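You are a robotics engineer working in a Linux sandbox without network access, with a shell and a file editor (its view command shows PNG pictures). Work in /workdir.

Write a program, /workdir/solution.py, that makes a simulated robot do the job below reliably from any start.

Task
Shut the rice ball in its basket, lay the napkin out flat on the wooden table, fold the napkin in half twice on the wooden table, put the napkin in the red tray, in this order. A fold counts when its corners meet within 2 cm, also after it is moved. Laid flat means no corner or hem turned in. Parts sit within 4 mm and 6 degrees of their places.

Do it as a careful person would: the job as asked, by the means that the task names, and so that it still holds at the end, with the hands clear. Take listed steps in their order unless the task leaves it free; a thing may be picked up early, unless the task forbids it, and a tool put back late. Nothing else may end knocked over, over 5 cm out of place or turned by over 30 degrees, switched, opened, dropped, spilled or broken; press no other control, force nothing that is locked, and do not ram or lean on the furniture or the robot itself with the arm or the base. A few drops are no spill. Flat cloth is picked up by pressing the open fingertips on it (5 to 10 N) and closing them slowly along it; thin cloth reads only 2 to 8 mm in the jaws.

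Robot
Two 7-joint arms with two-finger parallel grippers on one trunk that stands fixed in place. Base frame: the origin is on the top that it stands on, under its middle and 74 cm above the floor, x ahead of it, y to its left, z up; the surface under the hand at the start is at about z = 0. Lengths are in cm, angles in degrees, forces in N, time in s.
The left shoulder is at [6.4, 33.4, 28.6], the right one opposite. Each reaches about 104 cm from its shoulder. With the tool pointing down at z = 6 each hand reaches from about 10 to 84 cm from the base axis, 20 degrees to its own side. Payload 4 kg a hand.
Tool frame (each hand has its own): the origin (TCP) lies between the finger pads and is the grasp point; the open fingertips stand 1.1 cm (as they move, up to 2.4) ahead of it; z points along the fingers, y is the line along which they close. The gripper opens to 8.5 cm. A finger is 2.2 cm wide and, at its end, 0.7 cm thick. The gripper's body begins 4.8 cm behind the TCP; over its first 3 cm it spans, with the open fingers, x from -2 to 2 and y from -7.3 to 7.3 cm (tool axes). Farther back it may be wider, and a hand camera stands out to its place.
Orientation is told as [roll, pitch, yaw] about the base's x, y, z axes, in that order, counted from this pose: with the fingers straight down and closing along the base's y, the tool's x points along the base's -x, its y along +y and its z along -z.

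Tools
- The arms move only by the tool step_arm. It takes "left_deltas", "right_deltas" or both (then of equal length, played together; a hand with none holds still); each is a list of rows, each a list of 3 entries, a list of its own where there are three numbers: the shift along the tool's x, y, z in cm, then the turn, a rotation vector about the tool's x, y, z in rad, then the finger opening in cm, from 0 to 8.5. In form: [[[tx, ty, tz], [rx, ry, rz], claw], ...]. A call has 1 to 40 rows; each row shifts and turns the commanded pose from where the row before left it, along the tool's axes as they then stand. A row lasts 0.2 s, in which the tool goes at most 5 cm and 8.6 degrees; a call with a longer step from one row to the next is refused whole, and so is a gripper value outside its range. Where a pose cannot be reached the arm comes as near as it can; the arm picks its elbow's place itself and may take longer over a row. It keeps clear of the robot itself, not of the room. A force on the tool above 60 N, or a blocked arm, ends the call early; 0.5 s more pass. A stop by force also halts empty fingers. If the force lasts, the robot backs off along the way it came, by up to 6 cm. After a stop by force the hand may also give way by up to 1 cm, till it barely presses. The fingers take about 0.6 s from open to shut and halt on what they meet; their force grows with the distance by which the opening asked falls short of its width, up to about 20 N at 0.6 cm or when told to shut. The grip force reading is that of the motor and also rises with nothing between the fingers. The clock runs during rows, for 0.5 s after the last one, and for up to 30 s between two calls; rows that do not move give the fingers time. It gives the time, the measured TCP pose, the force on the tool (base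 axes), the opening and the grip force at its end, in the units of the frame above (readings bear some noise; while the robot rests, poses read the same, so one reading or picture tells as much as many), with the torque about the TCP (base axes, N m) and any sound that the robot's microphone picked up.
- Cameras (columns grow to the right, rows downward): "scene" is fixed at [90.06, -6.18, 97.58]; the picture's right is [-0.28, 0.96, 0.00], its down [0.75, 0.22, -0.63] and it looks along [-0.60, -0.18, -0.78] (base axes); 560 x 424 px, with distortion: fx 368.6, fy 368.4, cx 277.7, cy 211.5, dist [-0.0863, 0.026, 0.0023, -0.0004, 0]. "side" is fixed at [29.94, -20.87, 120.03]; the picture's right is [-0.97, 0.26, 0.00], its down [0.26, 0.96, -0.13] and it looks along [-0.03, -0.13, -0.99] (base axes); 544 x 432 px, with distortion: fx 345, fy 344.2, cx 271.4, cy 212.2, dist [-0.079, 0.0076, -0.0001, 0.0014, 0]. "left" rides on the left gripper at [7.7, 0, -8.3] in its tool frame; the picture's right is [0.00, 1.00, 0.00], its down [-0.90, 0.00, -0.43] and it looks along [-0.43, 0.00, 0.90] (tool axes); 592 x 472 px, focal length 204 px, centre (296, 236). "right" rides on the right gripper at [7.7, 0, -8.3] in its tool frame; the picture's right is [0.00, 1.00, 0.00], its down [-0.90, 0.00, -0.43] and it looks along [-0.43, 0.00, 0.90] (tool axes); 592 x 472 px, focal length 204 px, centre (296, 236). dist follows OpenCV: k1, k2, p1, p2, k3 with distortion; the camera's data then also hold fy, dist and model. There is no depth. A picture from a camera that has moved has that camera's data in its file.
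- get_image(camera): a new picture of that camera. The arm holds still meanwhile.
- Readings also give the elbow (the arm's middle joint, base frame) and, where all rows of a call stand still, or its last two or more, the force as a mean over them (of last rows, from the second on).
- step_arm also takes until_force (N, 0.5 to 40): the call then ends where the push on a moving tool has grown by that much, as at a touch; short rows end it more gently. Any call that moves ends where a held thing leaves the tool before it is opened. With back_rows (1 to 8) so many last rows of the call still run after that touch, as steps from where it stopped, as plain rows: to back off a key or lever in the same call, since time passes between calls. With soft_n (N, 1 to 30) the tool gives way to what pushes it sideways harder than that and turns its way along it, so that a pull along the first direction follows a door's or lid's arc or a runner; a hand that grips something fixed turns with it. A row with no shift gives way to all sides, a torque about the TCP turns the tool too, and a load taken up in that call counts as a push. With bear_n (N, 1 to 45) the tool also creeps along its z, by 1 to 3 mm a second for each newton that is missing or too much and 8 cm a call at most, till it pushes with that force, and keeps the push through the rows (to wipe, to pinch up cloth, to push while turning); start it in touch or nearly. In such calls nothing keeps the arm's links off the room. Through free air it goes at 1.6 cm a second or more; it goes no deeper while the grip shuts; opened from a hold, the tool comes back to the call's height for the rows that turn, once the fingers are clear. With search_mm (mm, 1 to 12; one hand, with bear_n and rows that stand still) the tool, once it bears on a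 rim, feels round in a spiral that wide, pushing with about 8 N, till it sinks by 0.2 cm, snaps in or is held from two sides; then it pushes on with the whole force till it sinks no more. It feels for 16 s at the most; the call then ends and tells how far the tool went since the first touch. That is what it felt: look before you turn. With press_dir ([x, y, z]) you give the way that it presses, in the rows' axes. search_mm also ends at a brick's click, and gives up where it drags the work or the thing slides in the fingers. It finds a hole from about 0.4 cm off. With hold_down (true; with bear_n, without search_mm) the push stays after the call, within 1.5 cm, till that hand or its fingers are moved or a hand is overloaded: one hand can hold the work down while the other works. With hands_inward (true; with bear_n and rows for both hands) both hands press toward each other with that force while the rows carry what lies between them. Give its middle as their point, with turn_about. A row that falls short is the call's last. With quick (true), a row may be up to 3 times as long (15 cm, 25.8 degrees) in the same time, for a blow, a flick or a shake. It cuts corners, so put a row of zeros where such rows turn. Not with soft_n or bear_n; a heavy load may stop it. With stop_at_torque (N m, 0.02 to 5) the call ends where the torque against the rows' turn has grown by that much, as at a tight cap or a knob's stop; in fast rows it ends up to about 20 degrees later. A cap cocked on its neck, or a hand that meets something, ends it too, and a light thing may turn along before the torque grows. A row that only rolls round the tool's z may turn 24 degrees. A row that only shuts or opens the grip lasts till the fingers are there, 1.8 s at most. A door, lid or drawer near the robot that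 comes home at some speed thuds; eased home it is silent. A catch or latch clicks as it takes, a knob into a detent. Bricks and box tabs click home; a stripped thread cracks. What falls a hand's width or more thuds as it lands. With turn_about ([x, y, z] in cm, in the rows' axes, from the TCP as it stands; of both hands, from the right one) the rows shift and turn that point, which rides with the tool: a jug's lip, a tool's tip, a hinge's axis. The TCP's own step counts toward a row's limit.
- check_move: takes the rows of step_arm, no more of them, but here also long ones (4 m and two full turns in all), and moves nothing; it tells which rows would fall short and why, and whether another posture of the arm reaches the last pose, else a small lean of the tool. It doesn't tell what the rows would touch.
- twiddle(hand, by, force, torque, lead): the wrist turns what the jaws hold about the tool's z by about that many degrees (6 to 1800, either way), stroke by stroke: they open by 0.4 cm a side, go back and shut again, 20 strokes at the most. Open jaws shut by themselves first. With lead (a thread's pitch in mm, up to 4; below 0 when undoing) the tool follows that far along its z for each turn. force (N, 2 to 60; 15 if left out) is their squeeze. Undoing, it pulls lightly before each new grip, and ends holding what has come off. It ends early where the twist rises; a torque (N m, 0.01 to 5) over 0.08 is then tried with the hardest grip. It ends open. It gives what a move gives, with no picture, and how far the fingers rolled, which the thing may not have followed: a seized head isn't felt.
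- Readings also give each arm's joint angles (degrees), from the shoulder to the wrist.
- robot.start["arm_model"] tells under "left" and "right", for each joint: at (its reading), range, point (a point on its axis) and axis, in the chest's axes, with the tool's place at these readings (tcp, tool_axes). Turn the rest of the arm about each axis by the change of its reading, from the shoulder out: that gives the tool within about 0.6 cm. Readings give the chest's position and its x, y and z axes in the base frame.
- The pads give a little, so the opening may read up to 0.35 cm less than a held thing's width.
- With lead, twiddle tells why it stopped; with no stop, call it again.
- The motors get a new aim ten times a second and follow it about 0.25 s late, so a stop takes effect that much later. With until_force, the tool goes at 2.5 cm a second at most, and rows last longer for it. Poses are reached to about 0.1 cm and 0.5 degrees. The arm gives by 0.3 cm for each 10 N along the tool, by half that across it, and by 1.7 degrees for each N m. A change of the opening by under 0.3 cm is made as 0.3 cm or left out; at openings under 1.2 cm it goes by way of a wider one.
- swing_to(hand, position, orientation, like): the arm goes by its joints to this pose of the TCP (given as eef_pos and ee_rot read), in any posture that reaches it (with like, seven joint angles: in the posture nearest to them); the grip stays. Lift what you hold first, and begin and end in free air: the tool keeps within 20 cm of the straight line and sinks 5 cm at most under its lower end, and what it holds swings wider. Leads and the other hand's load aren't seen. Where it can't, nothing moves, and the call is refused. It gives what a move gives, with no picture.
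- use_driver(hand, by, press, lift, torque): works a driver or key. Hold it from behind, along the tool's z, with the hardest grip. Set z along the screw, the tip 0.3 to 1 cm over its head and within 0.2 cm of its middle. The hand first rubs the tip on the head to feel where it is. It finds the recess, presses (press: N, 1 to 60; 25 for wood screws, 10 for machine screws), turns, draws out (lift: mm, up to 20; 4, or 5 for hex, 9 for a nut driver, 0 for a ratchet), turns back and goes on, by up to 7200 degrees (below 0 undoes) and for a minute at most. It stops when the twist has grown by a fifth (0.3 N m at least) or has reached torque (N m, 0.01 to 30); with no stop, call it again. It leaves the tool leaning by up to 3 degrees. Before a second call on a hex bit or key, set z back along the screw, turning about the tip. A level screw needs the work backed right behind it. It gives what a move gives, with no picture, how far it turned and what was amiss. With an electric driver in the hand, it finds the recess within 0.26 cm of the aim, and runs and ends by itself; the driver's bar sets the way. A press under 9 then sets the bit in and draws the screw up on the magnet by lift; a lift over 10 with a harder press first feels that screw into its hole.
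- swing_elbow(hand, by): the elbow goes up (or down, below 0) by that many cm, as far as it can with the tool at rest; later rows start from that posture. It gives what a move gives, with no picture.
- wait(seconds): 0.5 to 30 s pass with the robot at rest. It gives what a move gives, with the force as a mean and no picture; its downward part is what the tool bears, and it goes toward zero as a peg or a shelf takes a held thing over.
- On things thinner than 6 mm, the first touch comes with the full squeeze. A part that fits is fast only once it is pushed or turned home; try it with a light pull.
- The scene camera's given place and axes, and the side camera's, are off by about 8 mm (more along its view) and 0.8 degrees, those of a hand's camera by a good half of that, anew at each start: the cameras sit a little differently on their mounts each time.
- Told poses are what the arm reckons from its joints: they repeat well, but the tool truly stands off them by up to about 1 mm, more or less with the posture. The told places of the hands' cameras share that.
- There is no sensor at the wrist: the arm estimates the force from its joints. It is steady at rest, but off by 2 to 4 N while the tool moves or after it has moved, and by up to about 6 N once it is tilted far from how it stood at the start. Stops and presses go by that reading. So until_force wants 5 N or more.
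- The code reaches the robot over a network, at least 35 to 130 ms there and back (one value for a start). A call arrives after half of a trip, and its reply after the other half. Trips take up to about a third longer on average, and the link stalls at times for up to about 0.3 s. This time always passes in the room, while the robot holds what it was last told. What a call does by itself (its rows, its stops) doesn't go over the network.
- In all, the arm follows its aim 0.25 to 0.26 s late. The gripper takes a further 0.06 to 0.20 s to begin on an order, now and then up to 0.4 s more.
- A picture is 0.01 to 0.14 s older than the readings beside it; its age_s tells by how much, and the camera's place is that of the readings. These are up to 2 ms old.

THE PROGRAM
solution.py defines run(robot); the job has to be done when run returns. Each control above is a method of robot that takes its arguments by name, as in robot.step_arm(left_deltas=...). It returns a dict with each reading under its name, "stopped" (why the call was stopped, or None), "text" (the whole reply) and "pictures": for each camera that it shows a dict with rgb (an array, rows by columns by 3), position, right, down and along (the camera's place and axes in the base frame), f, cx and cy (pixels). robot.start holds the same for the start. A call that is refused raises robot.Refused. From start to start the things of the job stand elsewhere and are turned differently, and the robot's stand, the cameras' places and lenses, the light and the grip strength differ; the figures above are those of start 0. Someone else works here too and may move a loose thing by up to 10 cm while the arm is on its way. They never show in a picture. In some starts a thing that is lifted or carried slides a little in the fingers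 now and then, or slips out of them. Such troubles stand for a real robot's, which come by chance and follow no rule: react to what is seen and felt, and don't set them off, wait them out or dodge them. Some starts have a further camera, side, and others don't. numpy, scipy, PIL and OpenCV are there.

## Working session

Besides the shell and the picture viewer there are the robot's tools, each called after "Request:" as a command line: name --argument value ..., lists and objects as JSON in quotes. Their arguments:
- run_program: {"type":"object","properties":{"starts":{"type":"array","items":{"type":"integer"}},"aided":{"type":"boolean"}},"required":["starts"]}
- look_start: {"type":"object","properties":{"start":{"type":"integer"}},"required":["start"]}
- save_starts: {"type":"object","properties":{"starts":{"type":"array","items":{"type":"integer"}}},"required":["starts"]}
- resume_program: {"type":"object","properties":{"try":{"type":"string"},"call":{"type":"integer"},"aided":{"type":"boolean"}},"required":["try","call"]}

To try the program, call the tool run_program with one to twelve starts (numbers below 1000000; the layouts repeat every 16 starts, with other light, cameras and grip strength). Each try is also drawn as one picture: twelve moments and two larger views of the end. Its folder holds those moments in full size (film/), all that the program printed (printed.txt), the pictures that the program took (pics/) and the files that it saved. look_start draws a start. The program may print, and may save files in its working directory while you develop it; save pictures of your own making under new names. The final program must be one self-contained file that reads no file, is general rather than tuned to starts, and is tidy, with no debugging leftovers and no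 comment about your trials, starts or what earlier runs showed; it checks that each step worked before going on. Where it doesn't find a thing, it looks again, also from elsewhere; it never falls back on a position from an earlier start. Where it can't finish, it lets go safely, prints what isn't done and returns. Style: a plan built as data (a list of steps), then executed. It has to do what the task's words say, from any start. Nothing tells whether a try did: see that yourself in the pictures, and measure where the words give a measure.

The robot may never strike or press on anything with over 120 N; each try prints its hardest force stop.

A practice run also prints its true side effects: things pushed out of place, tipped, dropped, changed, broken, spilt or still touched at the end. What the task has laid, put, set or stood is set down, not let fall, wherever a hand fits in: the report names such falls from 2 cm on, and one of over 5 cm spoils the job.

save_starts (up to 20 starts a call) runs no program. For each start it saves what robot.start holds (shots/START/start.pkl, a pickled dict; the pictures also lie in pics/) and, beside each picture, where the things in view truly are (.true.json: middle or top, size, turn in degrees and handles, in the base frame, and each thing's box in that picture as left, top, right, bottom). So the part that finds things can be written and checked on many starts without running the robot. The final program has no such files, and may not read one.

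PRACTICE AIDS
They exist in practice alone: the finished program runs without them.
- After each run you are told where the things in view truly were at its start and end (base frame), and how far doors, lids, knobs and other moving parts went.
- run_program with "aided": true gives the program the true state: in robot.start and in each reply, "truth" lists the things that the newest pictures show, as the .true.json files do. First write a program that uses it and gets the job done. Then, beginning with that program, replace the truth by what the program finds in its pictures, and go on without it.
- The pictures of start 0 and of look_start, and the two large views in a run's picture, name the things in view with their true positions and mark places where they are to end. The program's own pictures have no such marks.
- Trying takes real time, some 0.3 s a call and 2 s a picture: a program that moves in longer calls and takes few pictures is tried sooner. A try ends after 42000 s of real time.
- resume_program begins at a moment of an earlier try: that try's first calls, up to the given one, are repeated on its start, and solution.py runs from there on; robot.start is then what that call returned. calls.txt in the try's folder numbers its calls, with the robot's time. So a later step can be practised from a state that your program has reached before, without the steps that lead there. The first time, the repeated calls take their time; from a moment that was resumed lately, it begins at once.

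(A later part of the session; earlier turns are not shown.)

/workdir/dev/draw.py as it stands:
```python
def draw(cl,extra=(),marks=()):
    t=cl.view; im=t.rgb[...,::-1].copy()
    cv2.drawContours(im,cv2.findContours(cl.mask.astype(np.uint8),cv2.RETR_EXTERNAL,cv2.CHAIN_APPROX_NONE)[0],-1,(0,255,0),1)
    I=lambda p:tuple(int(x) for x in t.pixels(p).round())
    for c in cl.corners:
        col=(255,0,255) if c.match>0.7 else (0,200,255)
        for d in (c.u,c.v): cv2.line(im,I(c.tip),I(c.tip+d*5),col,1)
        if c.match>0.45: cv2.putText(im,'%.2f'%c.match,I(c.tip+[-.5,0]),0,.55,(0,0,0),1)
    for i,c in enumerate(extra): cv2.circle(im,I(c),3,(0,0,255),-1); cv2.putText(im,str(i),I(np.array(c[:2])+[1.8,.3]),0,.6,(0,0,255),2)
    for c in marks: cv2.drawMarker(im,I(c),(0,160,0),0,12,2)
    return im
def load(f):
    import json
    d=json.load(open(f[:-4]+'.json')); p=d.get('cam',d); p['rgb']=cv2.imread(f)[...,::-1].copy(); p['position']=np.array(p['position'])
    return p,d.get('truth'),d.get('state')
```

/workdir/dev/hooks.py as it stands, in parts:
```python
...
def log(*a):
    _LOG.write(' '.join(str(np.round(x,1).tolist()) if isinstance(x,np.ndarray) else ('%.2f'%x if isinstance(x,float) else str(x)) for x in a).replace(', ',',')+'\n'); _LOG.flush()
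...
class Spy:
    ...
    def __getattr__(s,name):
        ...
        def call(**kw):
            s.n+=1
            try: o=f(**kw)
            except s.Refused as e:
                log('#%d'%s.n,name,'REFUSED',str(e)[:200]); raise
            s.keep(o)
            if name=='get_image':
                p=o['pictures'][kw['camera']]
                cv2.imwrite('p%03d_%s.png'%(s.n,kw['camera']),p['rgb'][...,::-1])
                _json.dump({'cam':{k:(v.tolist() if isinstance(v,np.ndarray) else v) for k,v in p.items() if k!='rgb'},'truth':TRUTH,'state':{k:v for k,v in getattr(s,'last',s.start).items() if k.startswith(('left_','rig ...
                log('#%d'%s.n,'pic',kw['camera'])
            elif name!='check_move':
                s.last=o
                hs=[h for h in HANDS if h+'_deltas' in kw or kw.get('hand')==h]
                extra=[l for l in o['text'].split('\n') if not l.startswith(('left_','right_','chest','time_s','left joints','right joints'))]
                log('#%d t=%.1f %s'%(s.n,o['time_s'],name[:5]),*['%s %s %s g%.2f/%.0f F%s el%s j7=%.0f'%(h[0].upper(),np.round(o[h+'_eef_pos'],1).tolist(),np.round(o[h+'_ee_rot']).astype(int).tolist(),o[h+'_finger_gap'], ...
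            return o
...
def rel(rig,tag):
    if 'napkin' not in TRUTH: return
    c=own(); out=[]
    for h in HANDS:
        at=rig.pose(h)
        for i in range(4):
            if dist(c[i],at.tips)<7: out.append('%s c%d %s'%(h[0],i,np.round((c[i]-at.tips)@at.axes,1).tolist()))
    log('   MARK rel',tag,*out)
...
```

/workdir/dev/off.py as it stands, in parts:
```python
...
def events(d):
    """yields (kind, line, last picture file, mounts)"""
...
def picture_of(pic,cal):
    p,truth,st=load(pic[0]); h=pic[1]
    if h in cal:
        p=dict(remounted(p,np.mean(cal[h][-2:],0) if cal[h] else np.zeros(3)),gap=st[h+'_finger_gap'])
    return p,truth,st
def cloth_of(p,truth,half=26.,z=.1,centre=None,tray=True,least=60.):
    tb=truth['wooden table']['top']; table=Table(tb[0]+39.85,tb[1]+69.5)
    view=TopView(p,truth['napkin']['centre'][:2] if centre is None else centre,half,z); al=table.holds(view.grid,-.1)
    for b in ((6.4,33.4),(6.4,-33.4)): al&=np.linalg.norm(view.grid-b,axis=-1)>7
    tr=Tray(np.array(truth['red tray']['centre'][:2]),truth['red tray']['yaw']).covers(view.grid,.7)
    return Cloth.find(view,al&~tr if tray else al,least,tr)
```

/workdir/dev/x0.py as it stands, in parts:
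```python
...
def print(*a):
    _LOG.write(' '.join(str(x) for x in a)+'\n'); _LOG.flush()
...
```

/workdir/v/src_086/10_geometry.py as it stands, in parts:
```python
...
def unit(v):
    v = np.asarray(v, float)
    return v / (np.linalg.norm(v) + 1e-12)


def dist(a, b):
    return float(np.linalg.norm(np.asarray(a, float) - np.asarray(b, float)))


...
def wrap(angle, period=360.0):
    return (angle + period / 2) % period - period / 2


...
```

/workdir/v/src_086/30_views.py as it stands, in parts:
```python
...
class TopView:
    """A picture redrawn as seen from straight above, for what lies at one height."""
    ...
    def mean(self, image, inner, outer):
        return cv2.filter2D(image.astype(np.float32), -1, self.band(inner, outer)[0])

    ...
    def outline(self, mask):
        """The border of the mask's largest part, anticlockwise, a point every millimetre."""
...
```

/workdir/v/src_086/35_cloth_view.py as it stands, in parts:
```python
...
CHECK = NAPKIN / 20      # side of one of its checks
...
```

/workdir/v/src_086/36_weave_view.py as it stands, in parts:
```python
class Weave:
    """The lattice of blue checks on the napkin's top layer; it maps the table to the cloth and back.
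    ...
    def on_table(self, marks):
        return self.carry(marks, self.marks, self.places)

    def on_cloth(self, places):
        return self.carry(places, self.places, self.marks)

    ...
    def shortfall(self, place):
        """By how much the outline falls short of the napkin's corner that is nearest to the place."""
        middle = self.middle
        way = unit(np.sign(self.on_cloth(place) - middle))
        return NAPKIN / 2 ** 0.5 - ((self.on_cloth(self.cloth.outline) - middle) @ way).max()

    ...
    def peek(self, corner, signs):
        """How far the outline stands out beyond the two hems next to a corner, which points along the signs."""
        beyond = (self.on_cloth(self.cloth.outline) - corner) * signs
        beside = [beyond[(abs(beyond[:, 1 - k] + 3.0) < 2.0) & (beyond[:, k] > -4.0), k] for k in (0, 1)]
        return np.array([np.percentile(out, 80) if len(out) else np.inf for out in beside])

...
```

```bash
cd /workdir && cat > dev/t56.py <<'E'
exec(open('/workdir/dev/off.py').read())
R=[]
for run in sys.argv[1:]:
  for d in sorted(glob.glob('runs/%s_*'%run)):
    for l,pic,cal in events(d):
        if l.startswith('   FLAT?'): last=pic
        if l.startswith('   MARK corner (1,-1)'):
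            p0,truth,st=picture_of(last,cal); c0=cloth_of(p0,truth); w0=Weave(c0); tip=w0.on_table(w0.middle+(17.5,-17.5)); out=unit(tip-c0.middle)
            p,truth,st=picture_of(pic,cal); c=cloth_of(p,truth,12.,0.1,tip,least=12.)
            e=[];s=[]
            for cl,pp in ((c0,p0),(c,p)):
                q=cl.outline[np.linalg.norm(cl.outline-tip,axis=1)<6]; t=q[(q@out).argmax()]; e.append(t@out); s.append((t-pp['position'][:2])@out/pp['position'][2])
            k=min(truth['napkin']['own_corners'],key=lambda k:dist(k[:2],tip))
            R.append((k[2],(e[0]-e[1])/(s[0]-s[1]),float(l.split()[6])))
print(' '.join('%.1f:%.1f%s'%(a,b,'*' if c>.13 else '') for a,b,c in sorted(R)))
E
python3 dev/t56.py 076 085 086; sed -n 1,75p src/30_views.py | grep -n "def \|\"\"\"" | cut -c1-170
```

```text
0.1:-0.8 0.1:-0.7 0.1:-0.6 0.1:-0.6 0.1:-0.4 0.1:-0.3 0.1:-0.3 0.1:-0.3 0.1:-0.2 0.1:-0.2 0.1:-0.2 0.1:-0.2 0.1:-0.1 0.1:-0.1 0.1:-0.1 0.1:0.1 0.1:0.1 0.1:0.2 0.1:0.2 0.1:0.5 0.2:0.0 0.2:0.1 0.2:0.2 0.3:-0.1 0.3:0.0 0.3:0.1 0.3:0.1 0.4:-0.3 0.4:0.0 0.4:0.1 0.5:0.6 0.5:0.6 0.6:-0.3 0.7:0.0 0.7:0.1 0.8:0.4 0.9:0.2 0.9:0.5* 0.9:0.5* 0.9:0.8 1.0:0.5* 1.0:0.6* 1.0:0.6 1.0:0.9 1.1:0.5 1.1:0.7 1.2:0.3* 1.2:0.3* 1.2:0.8 1.3:0.7* 1.3:0.7* 1.3:0.8* 1.4:0.9* 1.5:0.7* 1.8:0.7* 2.0:0.9*
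5:def camera_axes(picture):
9:def project(picture, points):
10:    """Pixels of points in the base frame."""
24:def remounted(picture, shift):
25:    """The picture with its camera shifted in the camera's own axes."""
29:def mount_error(picture, at, gap):
30:    """How far a hand camera truly stands off its told place, in its own axes.
33:    """
52:def behind_gripper(picture, pixels):
53:    """Whether the hand's own fingers or body cover these pixels of its camera."""
59:def sample(image, pixels):
67:    """A picture redrawn as seen from straight above, for what lies at one height."""
69:    def __init__(self, picture, centre, half, z=0.1, step=0.1):
```

```bash
cd /workdir && for s in 226 228 229 232 236; do echo == $s; grep -h "SHORT\|MARK ironed\|MARK brushed\|STEP lay\|NAP v" runs/086_start$s/log.txt | python3 -c "
import sys,numpy as np
L=[l.split() for l in sys.stdin]
for i,w in enumerate(L):
    if w[1]=='ironed':
        t=np.array(eval(w[3])); pick=lambda c:(lambda k:'(%.1f|%.1f)'%(np.linalg.norm(k[:2]-t),k[2]))(min(np.array(eval(c)),key=lambda k:np.linalg.norm(k[:2]-t)))
        b=[x for x in L[:i] if x[0]=='SHORT'][-1]; a=[x for x in L[i:] if x[0]=='SHORT'][0]; nb=[x for x in L[:i] if x[0]=='NAP'][-1]
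        print(b[1],pick(nb[2]),'top',nb[-1],'->',a[1],pick(w[4]),'top',[x for x in L[i:] if x[0]=='NAP'][0][-1])
"; done
```

```text
== 226
[0.5,-0.0,0.9,0.3] (2.1|0.1) top 1.50 -> [0.9,0.3,0.5,-0.0] (1.3|0.1) top 1.10
== 228
[-0.1,1.5,0.4,0.1] (3.0|0.1) top 1.10 -> [1.6,0.3,0.1,-0.0] (1.9|0.1) top 1.00
[-0.1,0.5,0.3,1.0] (0.8|0.1) top 1.20 -> [-0.2,0.5,0.4,0.8] (0.9|0.1) top 1.20
== 229
[1.0,0.1,0.1,0.2] (2.0|0.1) top 1.60 -> [1.0,0.1,0.1,0.0] (1.6|0.1) top 1.50
[0.1,1.0,0.1,0.1] (2.0|0.1) top 1.40 -> [0.0,0.1,0.1,1.0] (0.8|0.1) top 1.40
== 232
[-0.0,2.8,0.2,1.0] (2.0|0.1) top 2.00 -> [0.3,0.6,-0.0,2.3] (1.1|0.1) top 2.10
[0.9,-0.0,1.0,0.5] (2.0|0.1) top 1.30 -> [0.9,-0.0,0.5,0.5] (1.6|0.1) top 1.30
[0.9,-0.0,1.0,0.5] (2.1|0.1) top 1.30 -> [0.9,-0.0,0.5,0.5] (0.9|0.1) top 1.30
== 236
[-0.2,1.5,0.2,0.2] (2.7|1.8) top 1.80 -> [0.2,-0.1,1.7,0.1] (2.1|1.2) top 1.20
```

```bash
cd /workdir && cat > dev/t57.py <<'E'
exec(open('/workdir/dev/off.py').read())
import pickle
def st(l): return np.array([[float(x) for x in m] for m in re.findall(r'\((\S+) (\S+)\|(\S+)\)',l)])
SG=((-1,-1),(-1,1),(1,1),(1,-1)); R=[]
for run in sys.argv[1:]:
  for d in sorted(glob.glob('runs/%s_*'%run)):
    r=None; last=None
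    for l,pic,cal in events(d):
        if l.startswith('   NAP v'): lastc=np.array(eval(l.split()[2]))
        if l.startswith('   FLAT?'): last=pic
        if last and (l.startswith('STEP lay_out True') or l.startswith('STEP choose_top_corner True')):
            e=lastc[:,:2]-lastc[:,:2].mean(0); L=[int(np.argmax(e@s)) for s in SG]; r=dict(n=d[6:8]+d[14:17],L=L,z=lastc[L,2],pic=last)
        m=re.match(r'   ST (strip|slid|free)',l)
        if m and r is not None and m[1] not in r:
            r[m[1]]=st(l)[L]
            if m[1]=='free':
                c=r['free']; r['sp']=max(np.linalg.norm(a-b) for a in c for b in c)
                if r['sp']<10:
                    p,truth,_=picture_of(r['pic'],cal); w=Weave(cloth_of(p,truth))
                    r['sh']=np.array([w.shortfall(w.on_table(w.middle+17.5*np.array(s))) for s in SG]); R.append(r)
pickle.dump(R,open('v/t57.pkl','wb'))
E
python3 dev/t57.py 071 072 075 076 085 086; cat > dev/t58.py <<'E'
import pickle,numpy as np
R=pickle.load(open('v/t57.pkl','rb')); f=lambda v:'(%.1f %.1f|%.1f)'%tuple(v)
for r in R:
    if r['sp']<1.95: continue
    c=r['free']; dev=c-np.median(c,0); k=int(np.linalg.norm(dev,axis=1).argmax()); o=k^1
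    print(r['n'],'%.1f'%r['sp'],'L%d c%d z%.1f sh%.1f'%(k+1,r['L'][k],r['z'][k],r['sh'][k]),'[o z%.1f sh%.1f]'%(r['z'][o],r['sh'][o]),*[f(np.r_[(r[s][k]-r[s][o])[:2],r[s][k][2]]) for s in ('strip','slid')],f(np.r_[dev[k][:2],c[k][2]]))
for k in range(4):
    for name,sel in (('flat',lambda z,s:z<.55 and s<.35),('down.35',lambda z,s:z<.55 and .35<=s<.6),('down.6',lambda z,s:z<.55 and s>=.6),('up',lambda z,s:.55<=z<1.15),('UP',lambda z,s:z>=1.15)):
        d=[np.linalg.norm(r['free'][k]-np.median(r['free'],0)) for r in R if sel(r['z'][k],r['sh'][k])]
        print('L%d %s %d/%d'%(k+1,name,sum(x>1.25 for x in d),len(d)),end='  ')
    print()
E
python3 dev/t58.py
```

```text
71164 2.4 L4 c3 z0.1 sh0.3 [o z0.3 sh0.2] (-1.4 -1.6|0.6) (-1.2 -1.5|0.2) (0.9 -1.7|0.5)
72174 2.4 L4 c1 z0.1 sh0.3 [o z0.1 sh0.4] (-1.8 -1.8|0.2) (-1.7 -1.6|0.1) (1.7 -1.2|0.8)
72178 2.5 L4 c1 z0.8 sh0.1 [o z0.9 sh0.2] (0.4 0.1|0.1) (-1.3 0.1|-2.3) (0.8 -1.4|1.7)
72180 3.2 L4 c2 z1.8 sh0.8 [o z0.1 sh0.2] (-0.7 -0.4|0.1) (-1.7 -0.4|-1.4) (1.4 -0.7|2.0)
72182 4.5 L4 c3 z0.1 sh0.2 [o z0.6 sh0.1] (0.2 -0.2|0.2) (-0.7 -0.1|-2.1) (-2.2 -0.9|0.5)
75188 2.1 L4 c3 z0.3 sh0.1 [o z0.6 sh0.0] (0.2 -0.4|0.1) (-0.4 -0.4|-2.1) (-0.8 -0.7|0.6)
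75190 3.2 L3 c1 z0.1 sh0.4 [o z0.1 sh0.2] (-1.8 -1.2|0.2) (-2.4 -1.4|0.3) (1.5 -1.9|1.0)
75191 2.3 L3 c1 z0.1 sh0.3 [o z0.1 sh0.4] (0.1 0.6|0.1) (0.0 0.5|-2.3) (0.6 -0.9|1.4)
75194 2.1 L4 c0 z1.5 sh0.1 [o z0.5 sh0.4] (-0.1 0.1|0.1) (-0.9 0.2|-1.4) (0.8 -0.5|1.9)
76203 2.0 L4 c2 z1.2 sh-0.1 [o z0.1 sh0.4] (-0.2 -0.2|0.1) (-0.5 -0.2|-1.5) (0.2 0.3|1.8)
76204 2.7 L1 c0 z0.6 sh-0.0 [o z1.2 sh0.1] (-0.1 0.7|0.1) (-0.3 0.6|0.1) (-1.2 -0.0|0.1)
76204 2.1 L3 c0 z0.1 sh0.1 [o z1.1 sh0.5] (0.1 0.6|2.4) (0.2 0.6|2.3) (0.2 -1.5|0.8)
85215 3.8 L1 c3 z1.5 sh0.2 [o z0.5 sh-0.0] (2.5 -2.8|0.1) (2.5 -2.8|0.1) (2.4 -2.7|0.1)
85216 3.5 L4 c3 z1.3 sh0.5 [o z0.1 sh0.1] (0.3 -1.4|0.1) (-1.5 -1.5|-2.7) (0.9 -2.5|1.9)
85216 2.3 L4 c1 z1.1 sh0.6 [o z1.0 sh-0.1] (-1.1 -1.4|0.1) (-1.4 -0.8|-1.1) (1.0 -1.4|1.5)
85216 3.5 L4 c3 z1.2 sh0.5 [o z0.9 sh0.0] (1.3 -1.0|0.1) (-1.9 -1.3|-2.7) (1.3 -2.8|1.8)
85218 2.7 L2 c2 z0.1 sh0.1 [o z0.1 sh0.3] (0.4 0.5|0.1) (0.4 0.4|0.1) (0.9 1.0|0.1)
85219 2.2 L4 c3 z0.2 sh0.2 [o z0.1 sh0.0] (0.6 -0.6|0.1) (-0.4 -0.5|-2.7) (0.9 0.1|1.8)
85219 3.2 L1 c0 z0.4 sh0.2 [o z1.1 sh0.1] (-0.7 -1.7|0.3) (-1.0 -1.9|0.4) (-0.8 -1.9|0.3)
85220 2.2 L4 c2 z0.9 sh0.5 [o z0.1 sh1.2] (0.2 -0.3|0.1) (-0.6 -0.4|-1.9) (1.1 -0.6|1.7)
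85223 3.1 L4 c2 z0.3 sh-0.1 [o z0.7 sh0.3] (-0.1 -2.8|0.1) (-0.5 -2.9|-1.4) (-0.1 -1.7|2.2)
85225 2.5 L2 c3 z0.1 sh0.6 [o z0.1 sh0.4] (1.4 -0.2|0.2) (1.5 -0.3|0.2) (1.9 -1.3|0.2)
86226 2.3 L4 c2 z0.1 sh0.3 [o z0.1 sh0.5] (1.0 1.1|0.1) (0.1 1.2|-1.5) (-0.8 0.9|0.8)
86235 2.0 L4 c2 z1.1 sh0.1 [o z0.2 sh0.1] (-0.5 -0.2|0.1) (-0.6 -0.2|0.0) (0.3 0.2|1.9)
L1 flat 1/21  L1 down.35 0/8  L1 down.6 0/7  L1 up 2/13  L1 UP 2/20  
L2 flat 1/13  L2 down.35 2/12  L2 down.6 0/3  L2 up 0/24  L2 UP 0/17  
L3 flat 3/30  L3 down.35 1/17  L3 down.6 0/5  L3 up 1/12  L3 UP 1/5  
L4 flat 5/37  L4 down.35 1/12  L4 down.6 0/1  L4 up 6/14  L4 UP 5/5  
```

```bash
cd /workdir
cat > dev/t59.py <<'E'
import sys,re,glob,numpy as np
SG=((-1,-1),(-1,1),(1,1),(1,-1)); f=lambda v:'(%.1f %.1f %.1f)'%tuple(v); N=0;B=0; G=[]
for run in sys.argv[1:]:
  for fn in sorted(glob.glob('runs/%s_*/log.txt'%run)):
    for l in open(fn):
        w=l.split()
        if l.startswith('   NAP v'): lastc=np.array(eval(w[2]))
        if l.startswith('STEP lay_out True') or l.startswith('STEP choose_top_corner True'):
            e=lastc[:,:2]-lastc[:,:2].mean(0); L=[int(np.argmax(e@s)) for s in SG]; z=lastc[L,2]
        if l.startswith('   NAP hung'): hung=np.array(eval(w[2]))
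        if l.startswith('   NAP laid'): laid=np.array(eval(w[2]))
        if l.startswith('   ST strip'):
            h=hung[L]; c=laid[L]; N+=1
            for lo,up,nm in ((0,1,'rear'),(3,2,'front')):
                off=(c[lo]-c[up])[:2]
                if np.linalg.norm(off)>1.4: B+=1; print(fn[6:8]+fn[14:17],nm,'c%d/c%d z%.1f/%.1f'%(L[lo],L[up],z[lo],z[up]),'hung lo-up (%.1f %.1f) z %.1f/%.1f'%(*(h[lo]-h[up])[:2],h[lo,2],h[up,2]),'laid (%.1f %.1f) z %.1f/%.1f'%(*off,c[lo,2],c[up,2]))
                else: G.append([abs(h[lo,0]-h[up,0]),h[lo,1]-h[up,1],h[lo,2],h[up,2]])
print(N,B,np.percentile(G,[10,50,90],axis=0).round(1).T.tolist())
E
python3 dev/t59.py 070 071 072 075 076 085 086
```

```text
71164 front c3/c2 z0.1/0.3 hung lo-up (-1.2 0.1) z 2.7/1.6 laid (-1.4 -1.6) z 0.4/0.3
72174 front c1/c2 z0.1/0.1 hung lo-up (-1.0 0.3) z 1.6/2.0 laid (-1.7 -1.8) z 0.2/0.3
72182 rear c3/c0 z0.4/1.2 hung lo-up (-0.7 -2.9) z 2.4/2.3 laid (-1.4 -0.1) z 0.1/1.4
75190 front c1/c0 z2.5/1.9 hung lo-up (-0.1 -4.3) z 2.7/2.4 laid (-1.2 -1.7) z 0.1/3.3
75190 front c0/c1 z0.1/0.1 hung lo-up (1.5 1.2) z 2.3/3.9 laid (1.8 1.2) z 1.7/0.2
75191 rear c0/c1 z1.0/1.3 hung lo-up (-0.9 -2.2) z 2.4/3.2 laid (-1.4 0.7) z 0.1/2.0
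76200 front c0/c3 z1.0/0.4 hung lo-up (1.8 -0.9) z 2.1/2.0 laid (1.7 -0.1) z 0.1/1.0
85214 rear c2/c3 z0.1/0.1 hung lo-up (-2.2 0.2) z 2.1/2.3 laid (-1.7 0.2) z 0.2/0.3
85215 rear c3/c0 z1.5/0.5 hung lo-up (0.5 -2.6) z 2.4/2.1 laid (2.5 -2.9) z 0.1/0.4
85216 front c1/c0 z1.1/1.0 hung lo-up (0.0 -2.4) z 2.0/1.8 laid (-1.1 -1.4) z 0.1/1.4
85216 front c3/c2 z1.2/0.9 hung lo-up (1.4 -2.8) z 2.9/1.9 laid (1.3 -1.0) z 0.1/1.1
85219 rear c0/c3 z0.4/1.1 hung lo-up (-0.3 -2.1) z 2.5/2.2 laid (-0.6 -1.7) z 0.4/1.2
85223 front c2/c3 z0.3/0.7 hung lo-up (-0.1 -1.3) z 1.8/2.3 laid (-0.1 -2.7) z 0.1/0.9
85225 rear c0/c3 z0.1/0.1 hung lo-up (-1.1 1.1) z 2.5/2.5 laid (-1.5 0.3) z 0.9/0.2
86226 front c2/c1 z0.1/0.1 hung lo-up (0.8 1.0) z 1.7/3.0 laid (0.9 1.1) z 0.1/0.2
86227 rear c3/c0 z1.2/1.8 hung lo-up (0.5 -2.9) z 1.8/3.3 laid (-0.2 1.6) z 0.1/2.1
86228 front c3/c2 z0.1/0.1 hung lo-up (-0.9 0.4) z 3.2/1.5 laid (-1.1 -1.9) z 0.6/0.6
86229 rear c0/c1 z1.4/0.1 hung lo-up (-0.2 -1.3) z 2.1/2.8 laid (-1.5 0.0) z 0.1/0.2
88 18 [[0.1, 0.3, 1.0], [-2.6, -0.9, 0.0], [1.7, 2.0, 2.5], [1.6, 2.0, 2.6]]
```

```bash
cd /workdir && grep -h "^END" runs/086_*/log.txt | tr '\n' ' '; echo; for s in 230 237 227; do grep -B12 "STEP check_folds False" runs/086_start$s/log.txt | grep "SIDES\|SQUARE" | cut -c1-80; grep "ST free" runs/086_start$s/log.txt | tail -1; done; cat > dev/t60.py <<'E'
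exec(open('/workdir/dev/off.py').read())
tiles=[]
for run in sys.argv[1:]:
  for d in sorted(glob.glob('runs/%s_*'%run)):
    for l,pic,cal in events(d):
        w=l.split()
        if l.startswith('   MARK corner') and w[2]!='(1,-1)' and (abs(float(w[4]))>.3 or float(w[6])>.13):
            p,truth,st=picture_of(pic,cal); oc=np.array(truth['napkin']['own_corners']); rel=np.array(eval(w[7]))
            if not len(rel): continue
            k=[c for c in oc if abs(c[2]-rel[0,2])<.01 and dist(c[:2],p['position'][:2])<13]
            if not k: continue
            tip=k[0][:2]-rel[0,:2]; v=TopView(p,tip-1.5*unit(eval(w[2])),4.,.4,step=.04)
            im=np.ascontiguousarray(np.clip(v.rgb*230/np.percentile(v.rgb,99),0,255).astype(np.uint8)[...,::-1])
            cv2.putText(im,'%s %s %s'%(d[-3:],w[4],w[6]),(2,12),0,.45,(0,0,255),1); tiles.append(im)
while len(tiles)%5: tiles.append(tiles[0]*0)
cv2.imwrite('v/m.png',np.vstack([np.hstack(tiles[i:i+5]) for i in range(0,len(tiles),5)]))
E
python3 dev/t60.py 086
```

```text
END t=653 real 1832.07 END t=847 real 2533.52 END t=871 real 2550.97 END t=910 real 2730.21 END t=827 real 2448.50 END t=602 real 1370.45 END t=1001 real 2570.86 END t=868 real 3002.87 END t=715 real 2058.91 END t=594 real 1441.98 END t=632 real 1593.47 END t=867 real 2769.85 
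   SIDES [16.5,16.6] [18.6,17.8] fill 1.096
   SQUARE 25
   SIDES [16.8,16.3] [19.1,17.8] fill 1.067
   SIDES [16.9,16.2] [19.0,17.7] fill 1.071
   ST free 2.4/2.3 (0.2 1.6|0.6) (0.9 -0.6|1.3) (-0.4 -0.2|0.1) (-0.2 0.2|0.1) o0.26 t1.8
   SIDES [16.7,16.4] [18.3,18.0] fill 1.079
   SQUARE 27
   SIDES [16.8,16.3] [18.3,18.0] fill 1.082
   SQUARE 27
   ST free 1.6/1.3 (-0.4 0.0|0.1) (0.8 -0.1|1.0) (0.2 1.1|0.1) (-0.2 0.0|0.2) o0.26 t1.7
   SIDES [18.3,17.2] [17.1,17.7] fill 1.055
   SQUARE 15
   SIDES [18.4,17.2] [17.1,17.9] fill 1.051
   SQUARE 15
   SIDES [16.2,16.8] [17.9,18.0] fill 1.131
   SIDES [16.2,16.7] [17.9,18.0] fill 1.129
   SQUARE 26
   ST free 3.8/3.8 (1.1 1.1|1.8) (-1.1 -1.0|0.1) (-1.2 -1.4|0.1) (1.1 1.7|0.1) o0.27 t2.1
```

View /workdir/v/m.png

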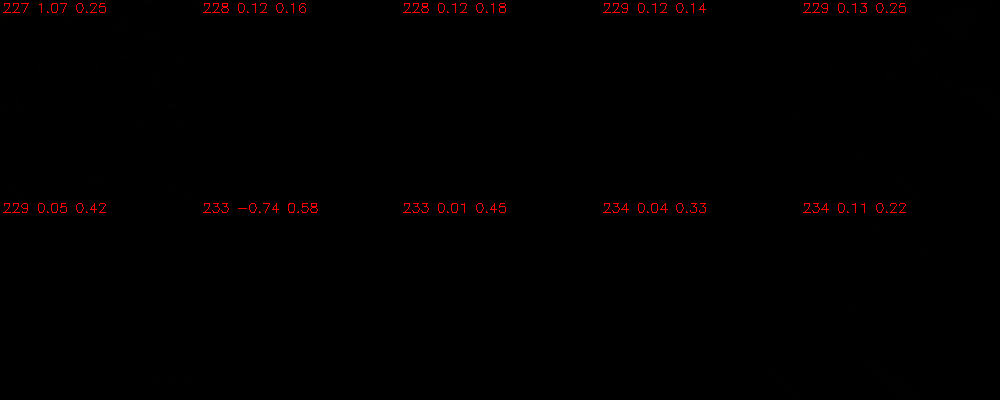

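```bash
cd /workdir && sed -i 's/v.rgb\*230/v.rgb*230./' dev/t60.py && python3 dev/t60.py 086; sed -n 52,100p src/30_views.py
```

```text
def behind_gripper(picture, pixels):
    """Whether the hand's own fingers or body cover these pixels of its camera."""
    out = abs(pixels[..., 0] - picture["cx"]) / picture["f"] - picture["gap"] / 24.6
    down = (pixels[..., 1] - picture["cy"]) / picture["f"] - 0.05 - 0.007 * picture["gap"]
    return (down > 0.35) | ((down > 0.0) & (out > -0.05 - 0.2 * down) & (out < 0.18 + 1.5 * down))


def sample(image, pixels):
    pixels = np.asarray(pixels, np.float32)
    flat = pixels.reshape(-1, pixels.shape[-2], 2) if pixels.ndim > 2 else pixels.reshape(1, -1, 2)
    values = cv2.remap(image, flat[..., 0], flat[..., 1], cv2.INTER_LINEAR, borderMode=cv2.BORDER_REPLICATE)
    return values.reshape(pixels.shape[:-1] + image.shape[2:])


class TopView:
    """A picture redrawn as seen from straight above, for what lies at one height."""

    def __init__(self, picture, centre, half, z=0.1, step=0.1):
        self.picture, self.step = picture, step
        self.origin = np.asarray(centre, float)[:2] - half
        rows, columns = np.mgrid[0:int(2 * half / step), 0:int(2 * half / step)]
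        self.grid = self.origin + np.stack([rows, columns], -1) * step
        pixels = project(picture, np.dstack([self.grid, np.full(rows.shape, z)])).astype(np.float32)
        height, width = picture["rgb"].shape[:2]
        self.seen = ((pixels > 0) & (pixels < [width - 1, height - 1])).all(-1) & ~behind_gripper(picture, pixels)
        self.rgb = cv2.remap(picture["rgb"], pixels[..., 0], pixels[..., 1], cv2.INTER_CUBIC,
                             borderMode=cv2.BORDER_REPLICATE)
        smooth = cv2.GaussianBlur(self.rgb.astype(np.float32), (0, 0), 1.0) + 6.0
        self.light = smooth.mean(-1)
        self.warmth = np.log(smooth[..., 0] / smooth[..., 2])
        self.redness = np.log(smooth[..., 0] / smooth[..., 1])

    def place(self, pixels):
        return self.origin + np.asarray(pixels, float)[..., ::-1] * self.step

    def pixels(self, places):
        return ((np.asarray(places, float)[..., :2] - self.origin) / self.step)[..., ::-1]

    def at(self, image, places):
        return sample(image.astype(np.float32), self.pixels(places))

    def morph(self, mask, operation, radius):
        disc = cv2.getStructuringElement(cv2.MORPH_ELLIPSE, (2 * max(1, round(radius / self.step)) + 1,) * 2)
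        return cv2.morphologyEx(mask.astype(np.uint8), operation, disc) > 0

    def distance_from(self, mask):
        return cv2.distanceTransform((~mask).astype(np.uint8), cv2.DIST_L2, 5) * self.step

    def band(self, inner, outer):
```

View /workdir/v/m.png

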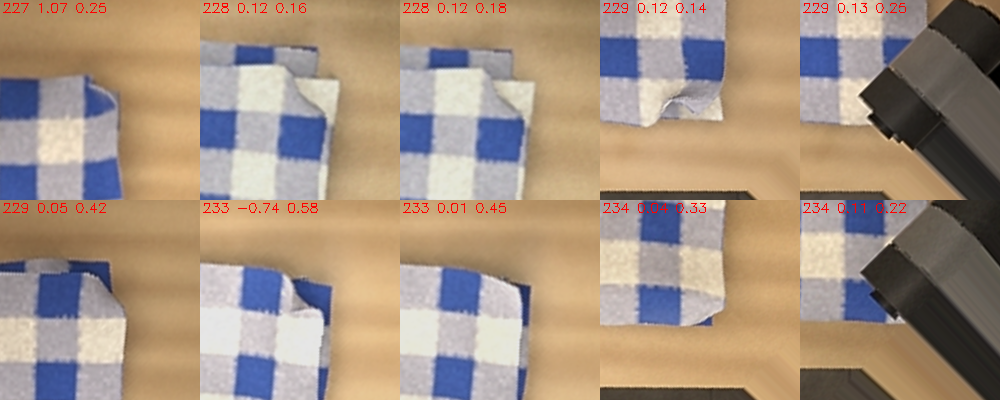

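```bash
cd /workdir
cat > dev/t61.py <<'E'
exec(open('/workdir/dev/off.py').read())
R=[]; SG=((-1,-1),(-1,1),(1,1),(1,-1))
for run in sys.argv[1:]:
  for d in sorted(glob.glob('runs/%s_*'%run)):
    want=False
    for l,pic,cal in events(d):
        if l.startswith('   FLAT?'): last=pic
        if l.startswith('   GOAL'): want=True
        if l.startswith('   SIDES') and want:
            want=False
            p,truth,st=picture_of(last,cal); phase=-Weave(cloth_of(p,truth)).middle
            oc=np.array(truth['napkin']['own_corners']); e=oc[:,:2]-oc[:,:2].mean(0); L=[int(np.argmax(e@s)) for s in SG]
            p,truth,st=picture_of(pic,cal); c=cloth_of(p,truth,22.,.4); w=Weave(c)
            oc=np.array(truth['napkin']['own_corners'])[L]; sp=max(dist(a,b) for a in oc for b in oc)
            if sp>6: continue
            o=w.on_cloth(c.outline); low,high=np.percentile(o,[12,88],axis=0); signs=np.array([-1,1]); outer=np.where(signs>0,high,low)
            m=outer+wrap(phase-outer,2*CHECK); r=(o-m)*signs
            far=[-np.median(r[(abs(r[:,1-k]+3.5)<2)&(r[:,k]<-12),k])-17.5 for k in (0,1)]
            t=(w.on_cloth(oc[:,:2])-m)*signs
            R.append((sp,d[6:8]+d[-3:],*w.peek(m,signs),*far,' '.join('(%.1f %.1f|%.1f)'%(*a,z) for a,z in zip(t,oc[:,2]))))
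for r in sorted(R): print('%.1f %s pk %.1f %.1f far %.1f %.1f %s'%r)
E
python3 dev/t61.py 085 086 | sed 's/0\././g'
```

```text
.9 85224 pk -.0 .9 far .2 .3 (-.7 .4|.1) (-1.0 .6|.4) (-.2 .4|.6) (-.2 .2|.6)
1.0 85220 pk .1 .6 far -.1 .3 (.2 -.0|.1) (.5 .4|.1) (-.3 .4|.3) (-.4 .1|.5)
1.0 86231 pk .1 .6 far .1 .1 (-.3 -.4|.1) (-.7 .4|.2) (.2 -.0|.1) (-.1 -.3|.7)
1.1 85217 pk .2 .2 far .2 .7 (-.0 -.3|.1) (-.1 .0|.7) (-.2 .3|.9) (-.1 -.9|.8)
1.1 86234 pk .2 .6 far .1 .8 (.2 -.3|.1) (-.1 -.5|.3) (.1 .6|.4) (.0 .2|.5)
1.1 85222 pk .1 .8 far -.1 -.0 (-.1 -.2|.2) (-.4 .3|.4) (.3 .0|.9) (-.1 -.5|1.2)
1.3 86236 pk -.1 .7 far .1 .3 (-1.1 -.1|.1) (-1.2 .5|.1) (-.3 .6|.1) (-.6 -.1|1.1)
1.4 85221 pk .2 .5 far -.0 .6 (.2 -.6|.1) (.2 -.2|.1) (-.5 .4|.7) (-.3 -.1|1.2)
1.6 86237 pk .2 .1 far .0 1.6 (.6 -1.1|.1) (.4 -1.0|.2) (.1 .2|.1) (-.6 -1.0|1.0)
1.7 86230 pk .2 .3 far -.1 1.4 (.4 -1.7|.1) (.3 -1.0|.1) (.1 .0|.1) (-.2 -.2|.5)
2.0 86235 pk .0 .6 far .1 1.3 (.1 -.7|.1) (-.3 -.5|.2) (.2 .7|.1) (-.4 .0|1.9)
2.1 86232 pk .3 .2 far -.5 .2 (.5 -.2|1.2) (.0 .0|1.0) (.3 -2.0|1.3) (-.3 -.3|1.9)
2.1 86233 pk .1 .4 far .0 1.0 (-.3 -1.0|.1) (-.3 -.9|.1) (-.6 .1|.6) (-1.7 -1.5|1.4)
2.2 85220 pk .5 .4 far -.6 .3 (.8 -.1|.3) (.7 .2|.6) (.1 -.3|1.2) (-.6 -.9|1.7)
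2.2 85219 pk .1 .5 far .1 .9 (-.4 -.8|.1) (-.2 -.8|.2) (-1.4 .7|.3) (-1.7 -.6|1.8)
2.3 85216 pk .1 .5 far -.1 .3 (-.1 -.0|.1) (.1 .2|.7) (-.3 .1|.8) (-1.0 -1.5|1.5)
2.3 86226 pk .0 .4 far .2 1.1 (-1.0 -1.0|.2) (-1.2 -.7|.3) (-2.1 -1.4|.9) (-.3 .0|.8)
2.4 86230 pk -.1 1.0 far -.2 1.8 (.1 -1.1|.1) (-.1 -.7|.1) (-.4 .8|.6) (-1.2 -1.5|1.3)
2.6 85225 pk .5 .3 far -.2 .6 (.3 -.3|.5) (-1.9 -1.5|.2) (.2 .1|.6) (-.1 .1|1.2)
2.6 86228 pk .9 .4 far -.8 .7 (1.0 -.5|.1) (.8 -.4|.1) (-.3 .5|.5) (-1.4 -1.3|.5)
2.7 85218 pk .1 1.5 far .1 -.3 (-1.3 1.2|.1) (-1.7 1.6|.1) (-.1 .0|.9) (-.1 -.4|1.0)
3.1 85223 pk .3 1.1 far .1 .1 (-.1 .9|.1) (-.2 1.2|.3) (.4 .0|.3) (.1 -1.2|2.2)
3.1 85219 pk 1.1 .7 far -.8 1.5 (1.6 -2.2|.3) (1.0 -.8|.7) (.4 .7|1.1) (-.4 -.1|1.1)
3.5 85216 pk .2 .9 far .1 .5 (-.6 .4|.1) (-.5 .3|.4) (.1 .8|.7) (-1.5 -2.3|1.9)
3.5 85216 pk .1 .7 far .1 -.0 (-.2 -.1|.1) (-.4 .2|.6) (-.6 .3|.6) (-1.6 -2.8|1.8)
3.8 86227 pk .1 1.9 far .5 -.0 (-2.1 1.5|.1) (-2.1 1.0|1.8) (.1 -.7|.1) (.2 -1.1|.1)
3.8 85215 pk .0 .5 far .1 .4 (-3.1 -2.6|.1) (-.7 .3|.1) (-.7 .4|.2) (-.4 -.1|.1)
```

```bash
cd /workdir && cat > dev/t62.py <<'E'
import sys,re,glob,json,numpy as np
A=[]
for run in sys.argv[1:]:
  for fn in sorted(glob.glob('runs/%s_*/log.txt'%run)):
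    ab=[]; goal=None; pics=[]
    for l in open(fn):
        w=l.split()
        if re.match(r'#\d+ pic left',l): pic=fn[:-7]+'p%03d_left.json'%int(w[0][1:])
        if l.startswith('   ST slid'): ab=[]; goal=None
        if l.startswith('   GOAL'): g=eval(w[1]); goal=g[0]-g[1]+2.0; mid=np.array(json.load(open(pic))['truth']['napkin']['own_corners']); F=[]
        if goal is not None and w[0][0]=='#' and 'F[' in l: F.append(re.findall(r'F(\[[^\]]*\])',l))
        if l.startswith('   ST down') : dn=np.array([[float(x) for x in m] for m in re.findall(r'\((\S+) (\S+)\|(\S+)\)',l)])
        if l.startswith('   MARK abs'):
            ab.append(np.array(eval(w[2])))
            if len(ab)==3 and goal is not None:
                lo=np.argsort(ab[0][:,0])[:2]; up=np.argsort(ab[0][:,0])[2:]; m=lambda c,k:c[k,:2].mean(0); o=m(ab[0],lo)
                row=np.r_[goal,m(mid,lo)-o,m(ab[2],lo)-o,m(ab[2],up)-o-(goal,0),m(dn,up)-m(dn,lo),m(ab[2],up)-m(ab[2],lo)]
                if abs(row).max()<5: A.append(row); print(fn[6:8]+fn[14:17],('meas %.1f true %.1f %.1f end %.1f %.1f | top %.1f %.1f | down %.1f %.1f free %.1f %.1f'%tuple(row)).replace('0.','.'),*F[0])
print(np.mean(A,0).round(2),np.std(A,0).round(2))
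E
python3 dev/t62.py 085;python3 dev/t62.py 086
```

```text
85215 meas 1.0 true .9 .2 end .9 .2 | top -1.5 1.5 | down -.1 .4 free -1.4 1.3 [0,0,1] [1,3,0]
85216 meas 1.2 true .9 -.6 end .6 -.5 | top -.5 -1.5 | down .7 -1.4 free .1 -1.0 [2,-1,1] [-2,4,1]
85216 meas .2 true -.1 .0 end -.6 .4 | top -.0 -.4 | down 1.4 -1.3 free .8 -.8 [2,1,2] [0,2,1]
85216 meas .5 true .1 -.1 end -.5 .0 | top -.1 -1.2 | down 1.6 -1.3 free .9 -1.2 [2,1,-1] [-2,2,3]
85217 meas .8 true .6 -.5 end .1 .2 | top -.6 -.0 | down .8 -.5 free .0 -.2 [1,0,0] [0,-1,-2]
85218 meas .2 true .0 .0 end .3 .7 | top -1.2 -.9 | down 1.2 -.6 free -1.3 -1.6 [1,-13,1] [2,11,1]
85219 meas .6 true .2 -.1 end -.3 -.2 | top .3 .6 | down 2.5 -.3 free 1.2 .8 [0,-3,5] [-2,4,2]
85219 meas .4 true .0 .0 end -1.4 -1.5 | top -.6 .3 | down 1.7 .6 free 1.1 1.8 [-1,-1,0] [-1,0,1]
85220 meas .0 true .0 .0 end -.9 .2 | top .2 -.4 | down 1.6 -.8 free 1.1 -.6 [1,-4,2] [-1,4,2]
85220 meas .3 true .2 .1 end .2 .4 | top .6 .4 | down 1.1 -.6 free .7 .0 [-1,-5,2] [2,4,2]
85221 meas .1 true .0 .0 end -.1 -.1 | top .4 .4 | down 1.1 -.4 free .6 .6 [1,-3,0] [1,2,0]
85222 meas .6 true .2 -.0 end .2 .2 | top -.7 .0 | down .6 -.5 free -.4 -.2 [-4,-17,2] [1,16,1]
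85223 meas .1 true .0 .0 end -.1 .2 | top -.6 -1.4 | down .5 -1.9 free -.4 -1.6 [-1,-2,0] [0,0,1]
85224 meas .2 true -.1 -.1 end -.1 -.0 | top -1.0 -.2 | down .1 -.7 free -.7 -.2 [-1,-10,-2] [5,11,2]
85225 meas .7 true .7 -.4 end .7 -.9 | top -.9 .0 | down -.3 .6 free -.9 .9 [0,-5,0] [0,5,0]
[ 0.46  0.26 -0.1  -0.06 -0.04 -0.41 -0.18  0.96 -0.59  0.11 -0.14] [0.34 0.34 0.22 0.57 0.53 0.6  0.8  0.74 0.7  0.85 1.  ]
86226 meas .5 true .1 -.3 end -.2 .4 | top -.6 .5 | down 1.1 -.3 free .1 .1 [0,-2,3] [4,1,2]
86227 meas 1.0 true .9 .3 end .6 .4 | top -2.6 -2.2 | down -1.8 -2.5 free -2.2 -2.6 [1,1,3] [-3,4,1]
86228 meas -.2 true -.2 -.1 end -.7 -.1 | top 1.3 -.1 | down 2.0 -1.1 free 1.8 -.1 [2,0,4] [-1,-1,3]
86230 meas .2 true -.0 -.1 end -.2 .0 | top .1 1.2 | down 1.8 .0 free .5 1.2 [0,0,1] [3,0,0]
86230 meas 1.2 true .8 -.7 end .3 -.6 | top -.0 -.1 | down 1.6 -.8 free .9 .5 [0,-3,1] [2,1,-2]
86231 meas .5 true .2 .0 end .1 .1 | top -.9 -.0 | down .5 -.7 free -.6 -.1 [0,-4,3] [0,2,-1]
86232 meas .1 true .3 -.1 end -.4 .1 | top -.3 -.9 | down .3 -1.1 free .2 -1.0 [0,-2,2] [0,-1,-1]
86233 meas 1.4 true .6 -.8 end .2 -.8 | top -.3 -.6 | down 1.2 -.7 free .9 .2 [2,0,0] [-5,2,4]
86234 meas 1.3 true 1.4 -.2 end 1.0 .1 | top -.3 .9 | down .7 .1 free .0 .8 [1,2,2] [1,0,-1]
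86235 meas .2 true -.1 -.1 end -.4 .4 | top -.6 1.3 | down 1.8 -.1 free .0 .9 [2,0,2] [-1,4,1]
86236 meas .3 true .1 .0 end .0 .6 | top -1.0 .7 | down .1 -.8 free -.7 .1 [-2,-3,1] [2,2,0]
86237 meas -.2 true -.4 -.2 end -.9 -.1 | top .1 .4 | down 1.3 -.5 free .8 .5 [0,0,0] [3,4,6]
[ 0.52  0.3  -0.19 -0.05  0.03 -0.43  0.07  0.89 -0.68  0.15  0.04] [0.54 0.5  0.29 0.51 0.39 0.87 0.95 1.01 0.66 0.95 0.98]
```

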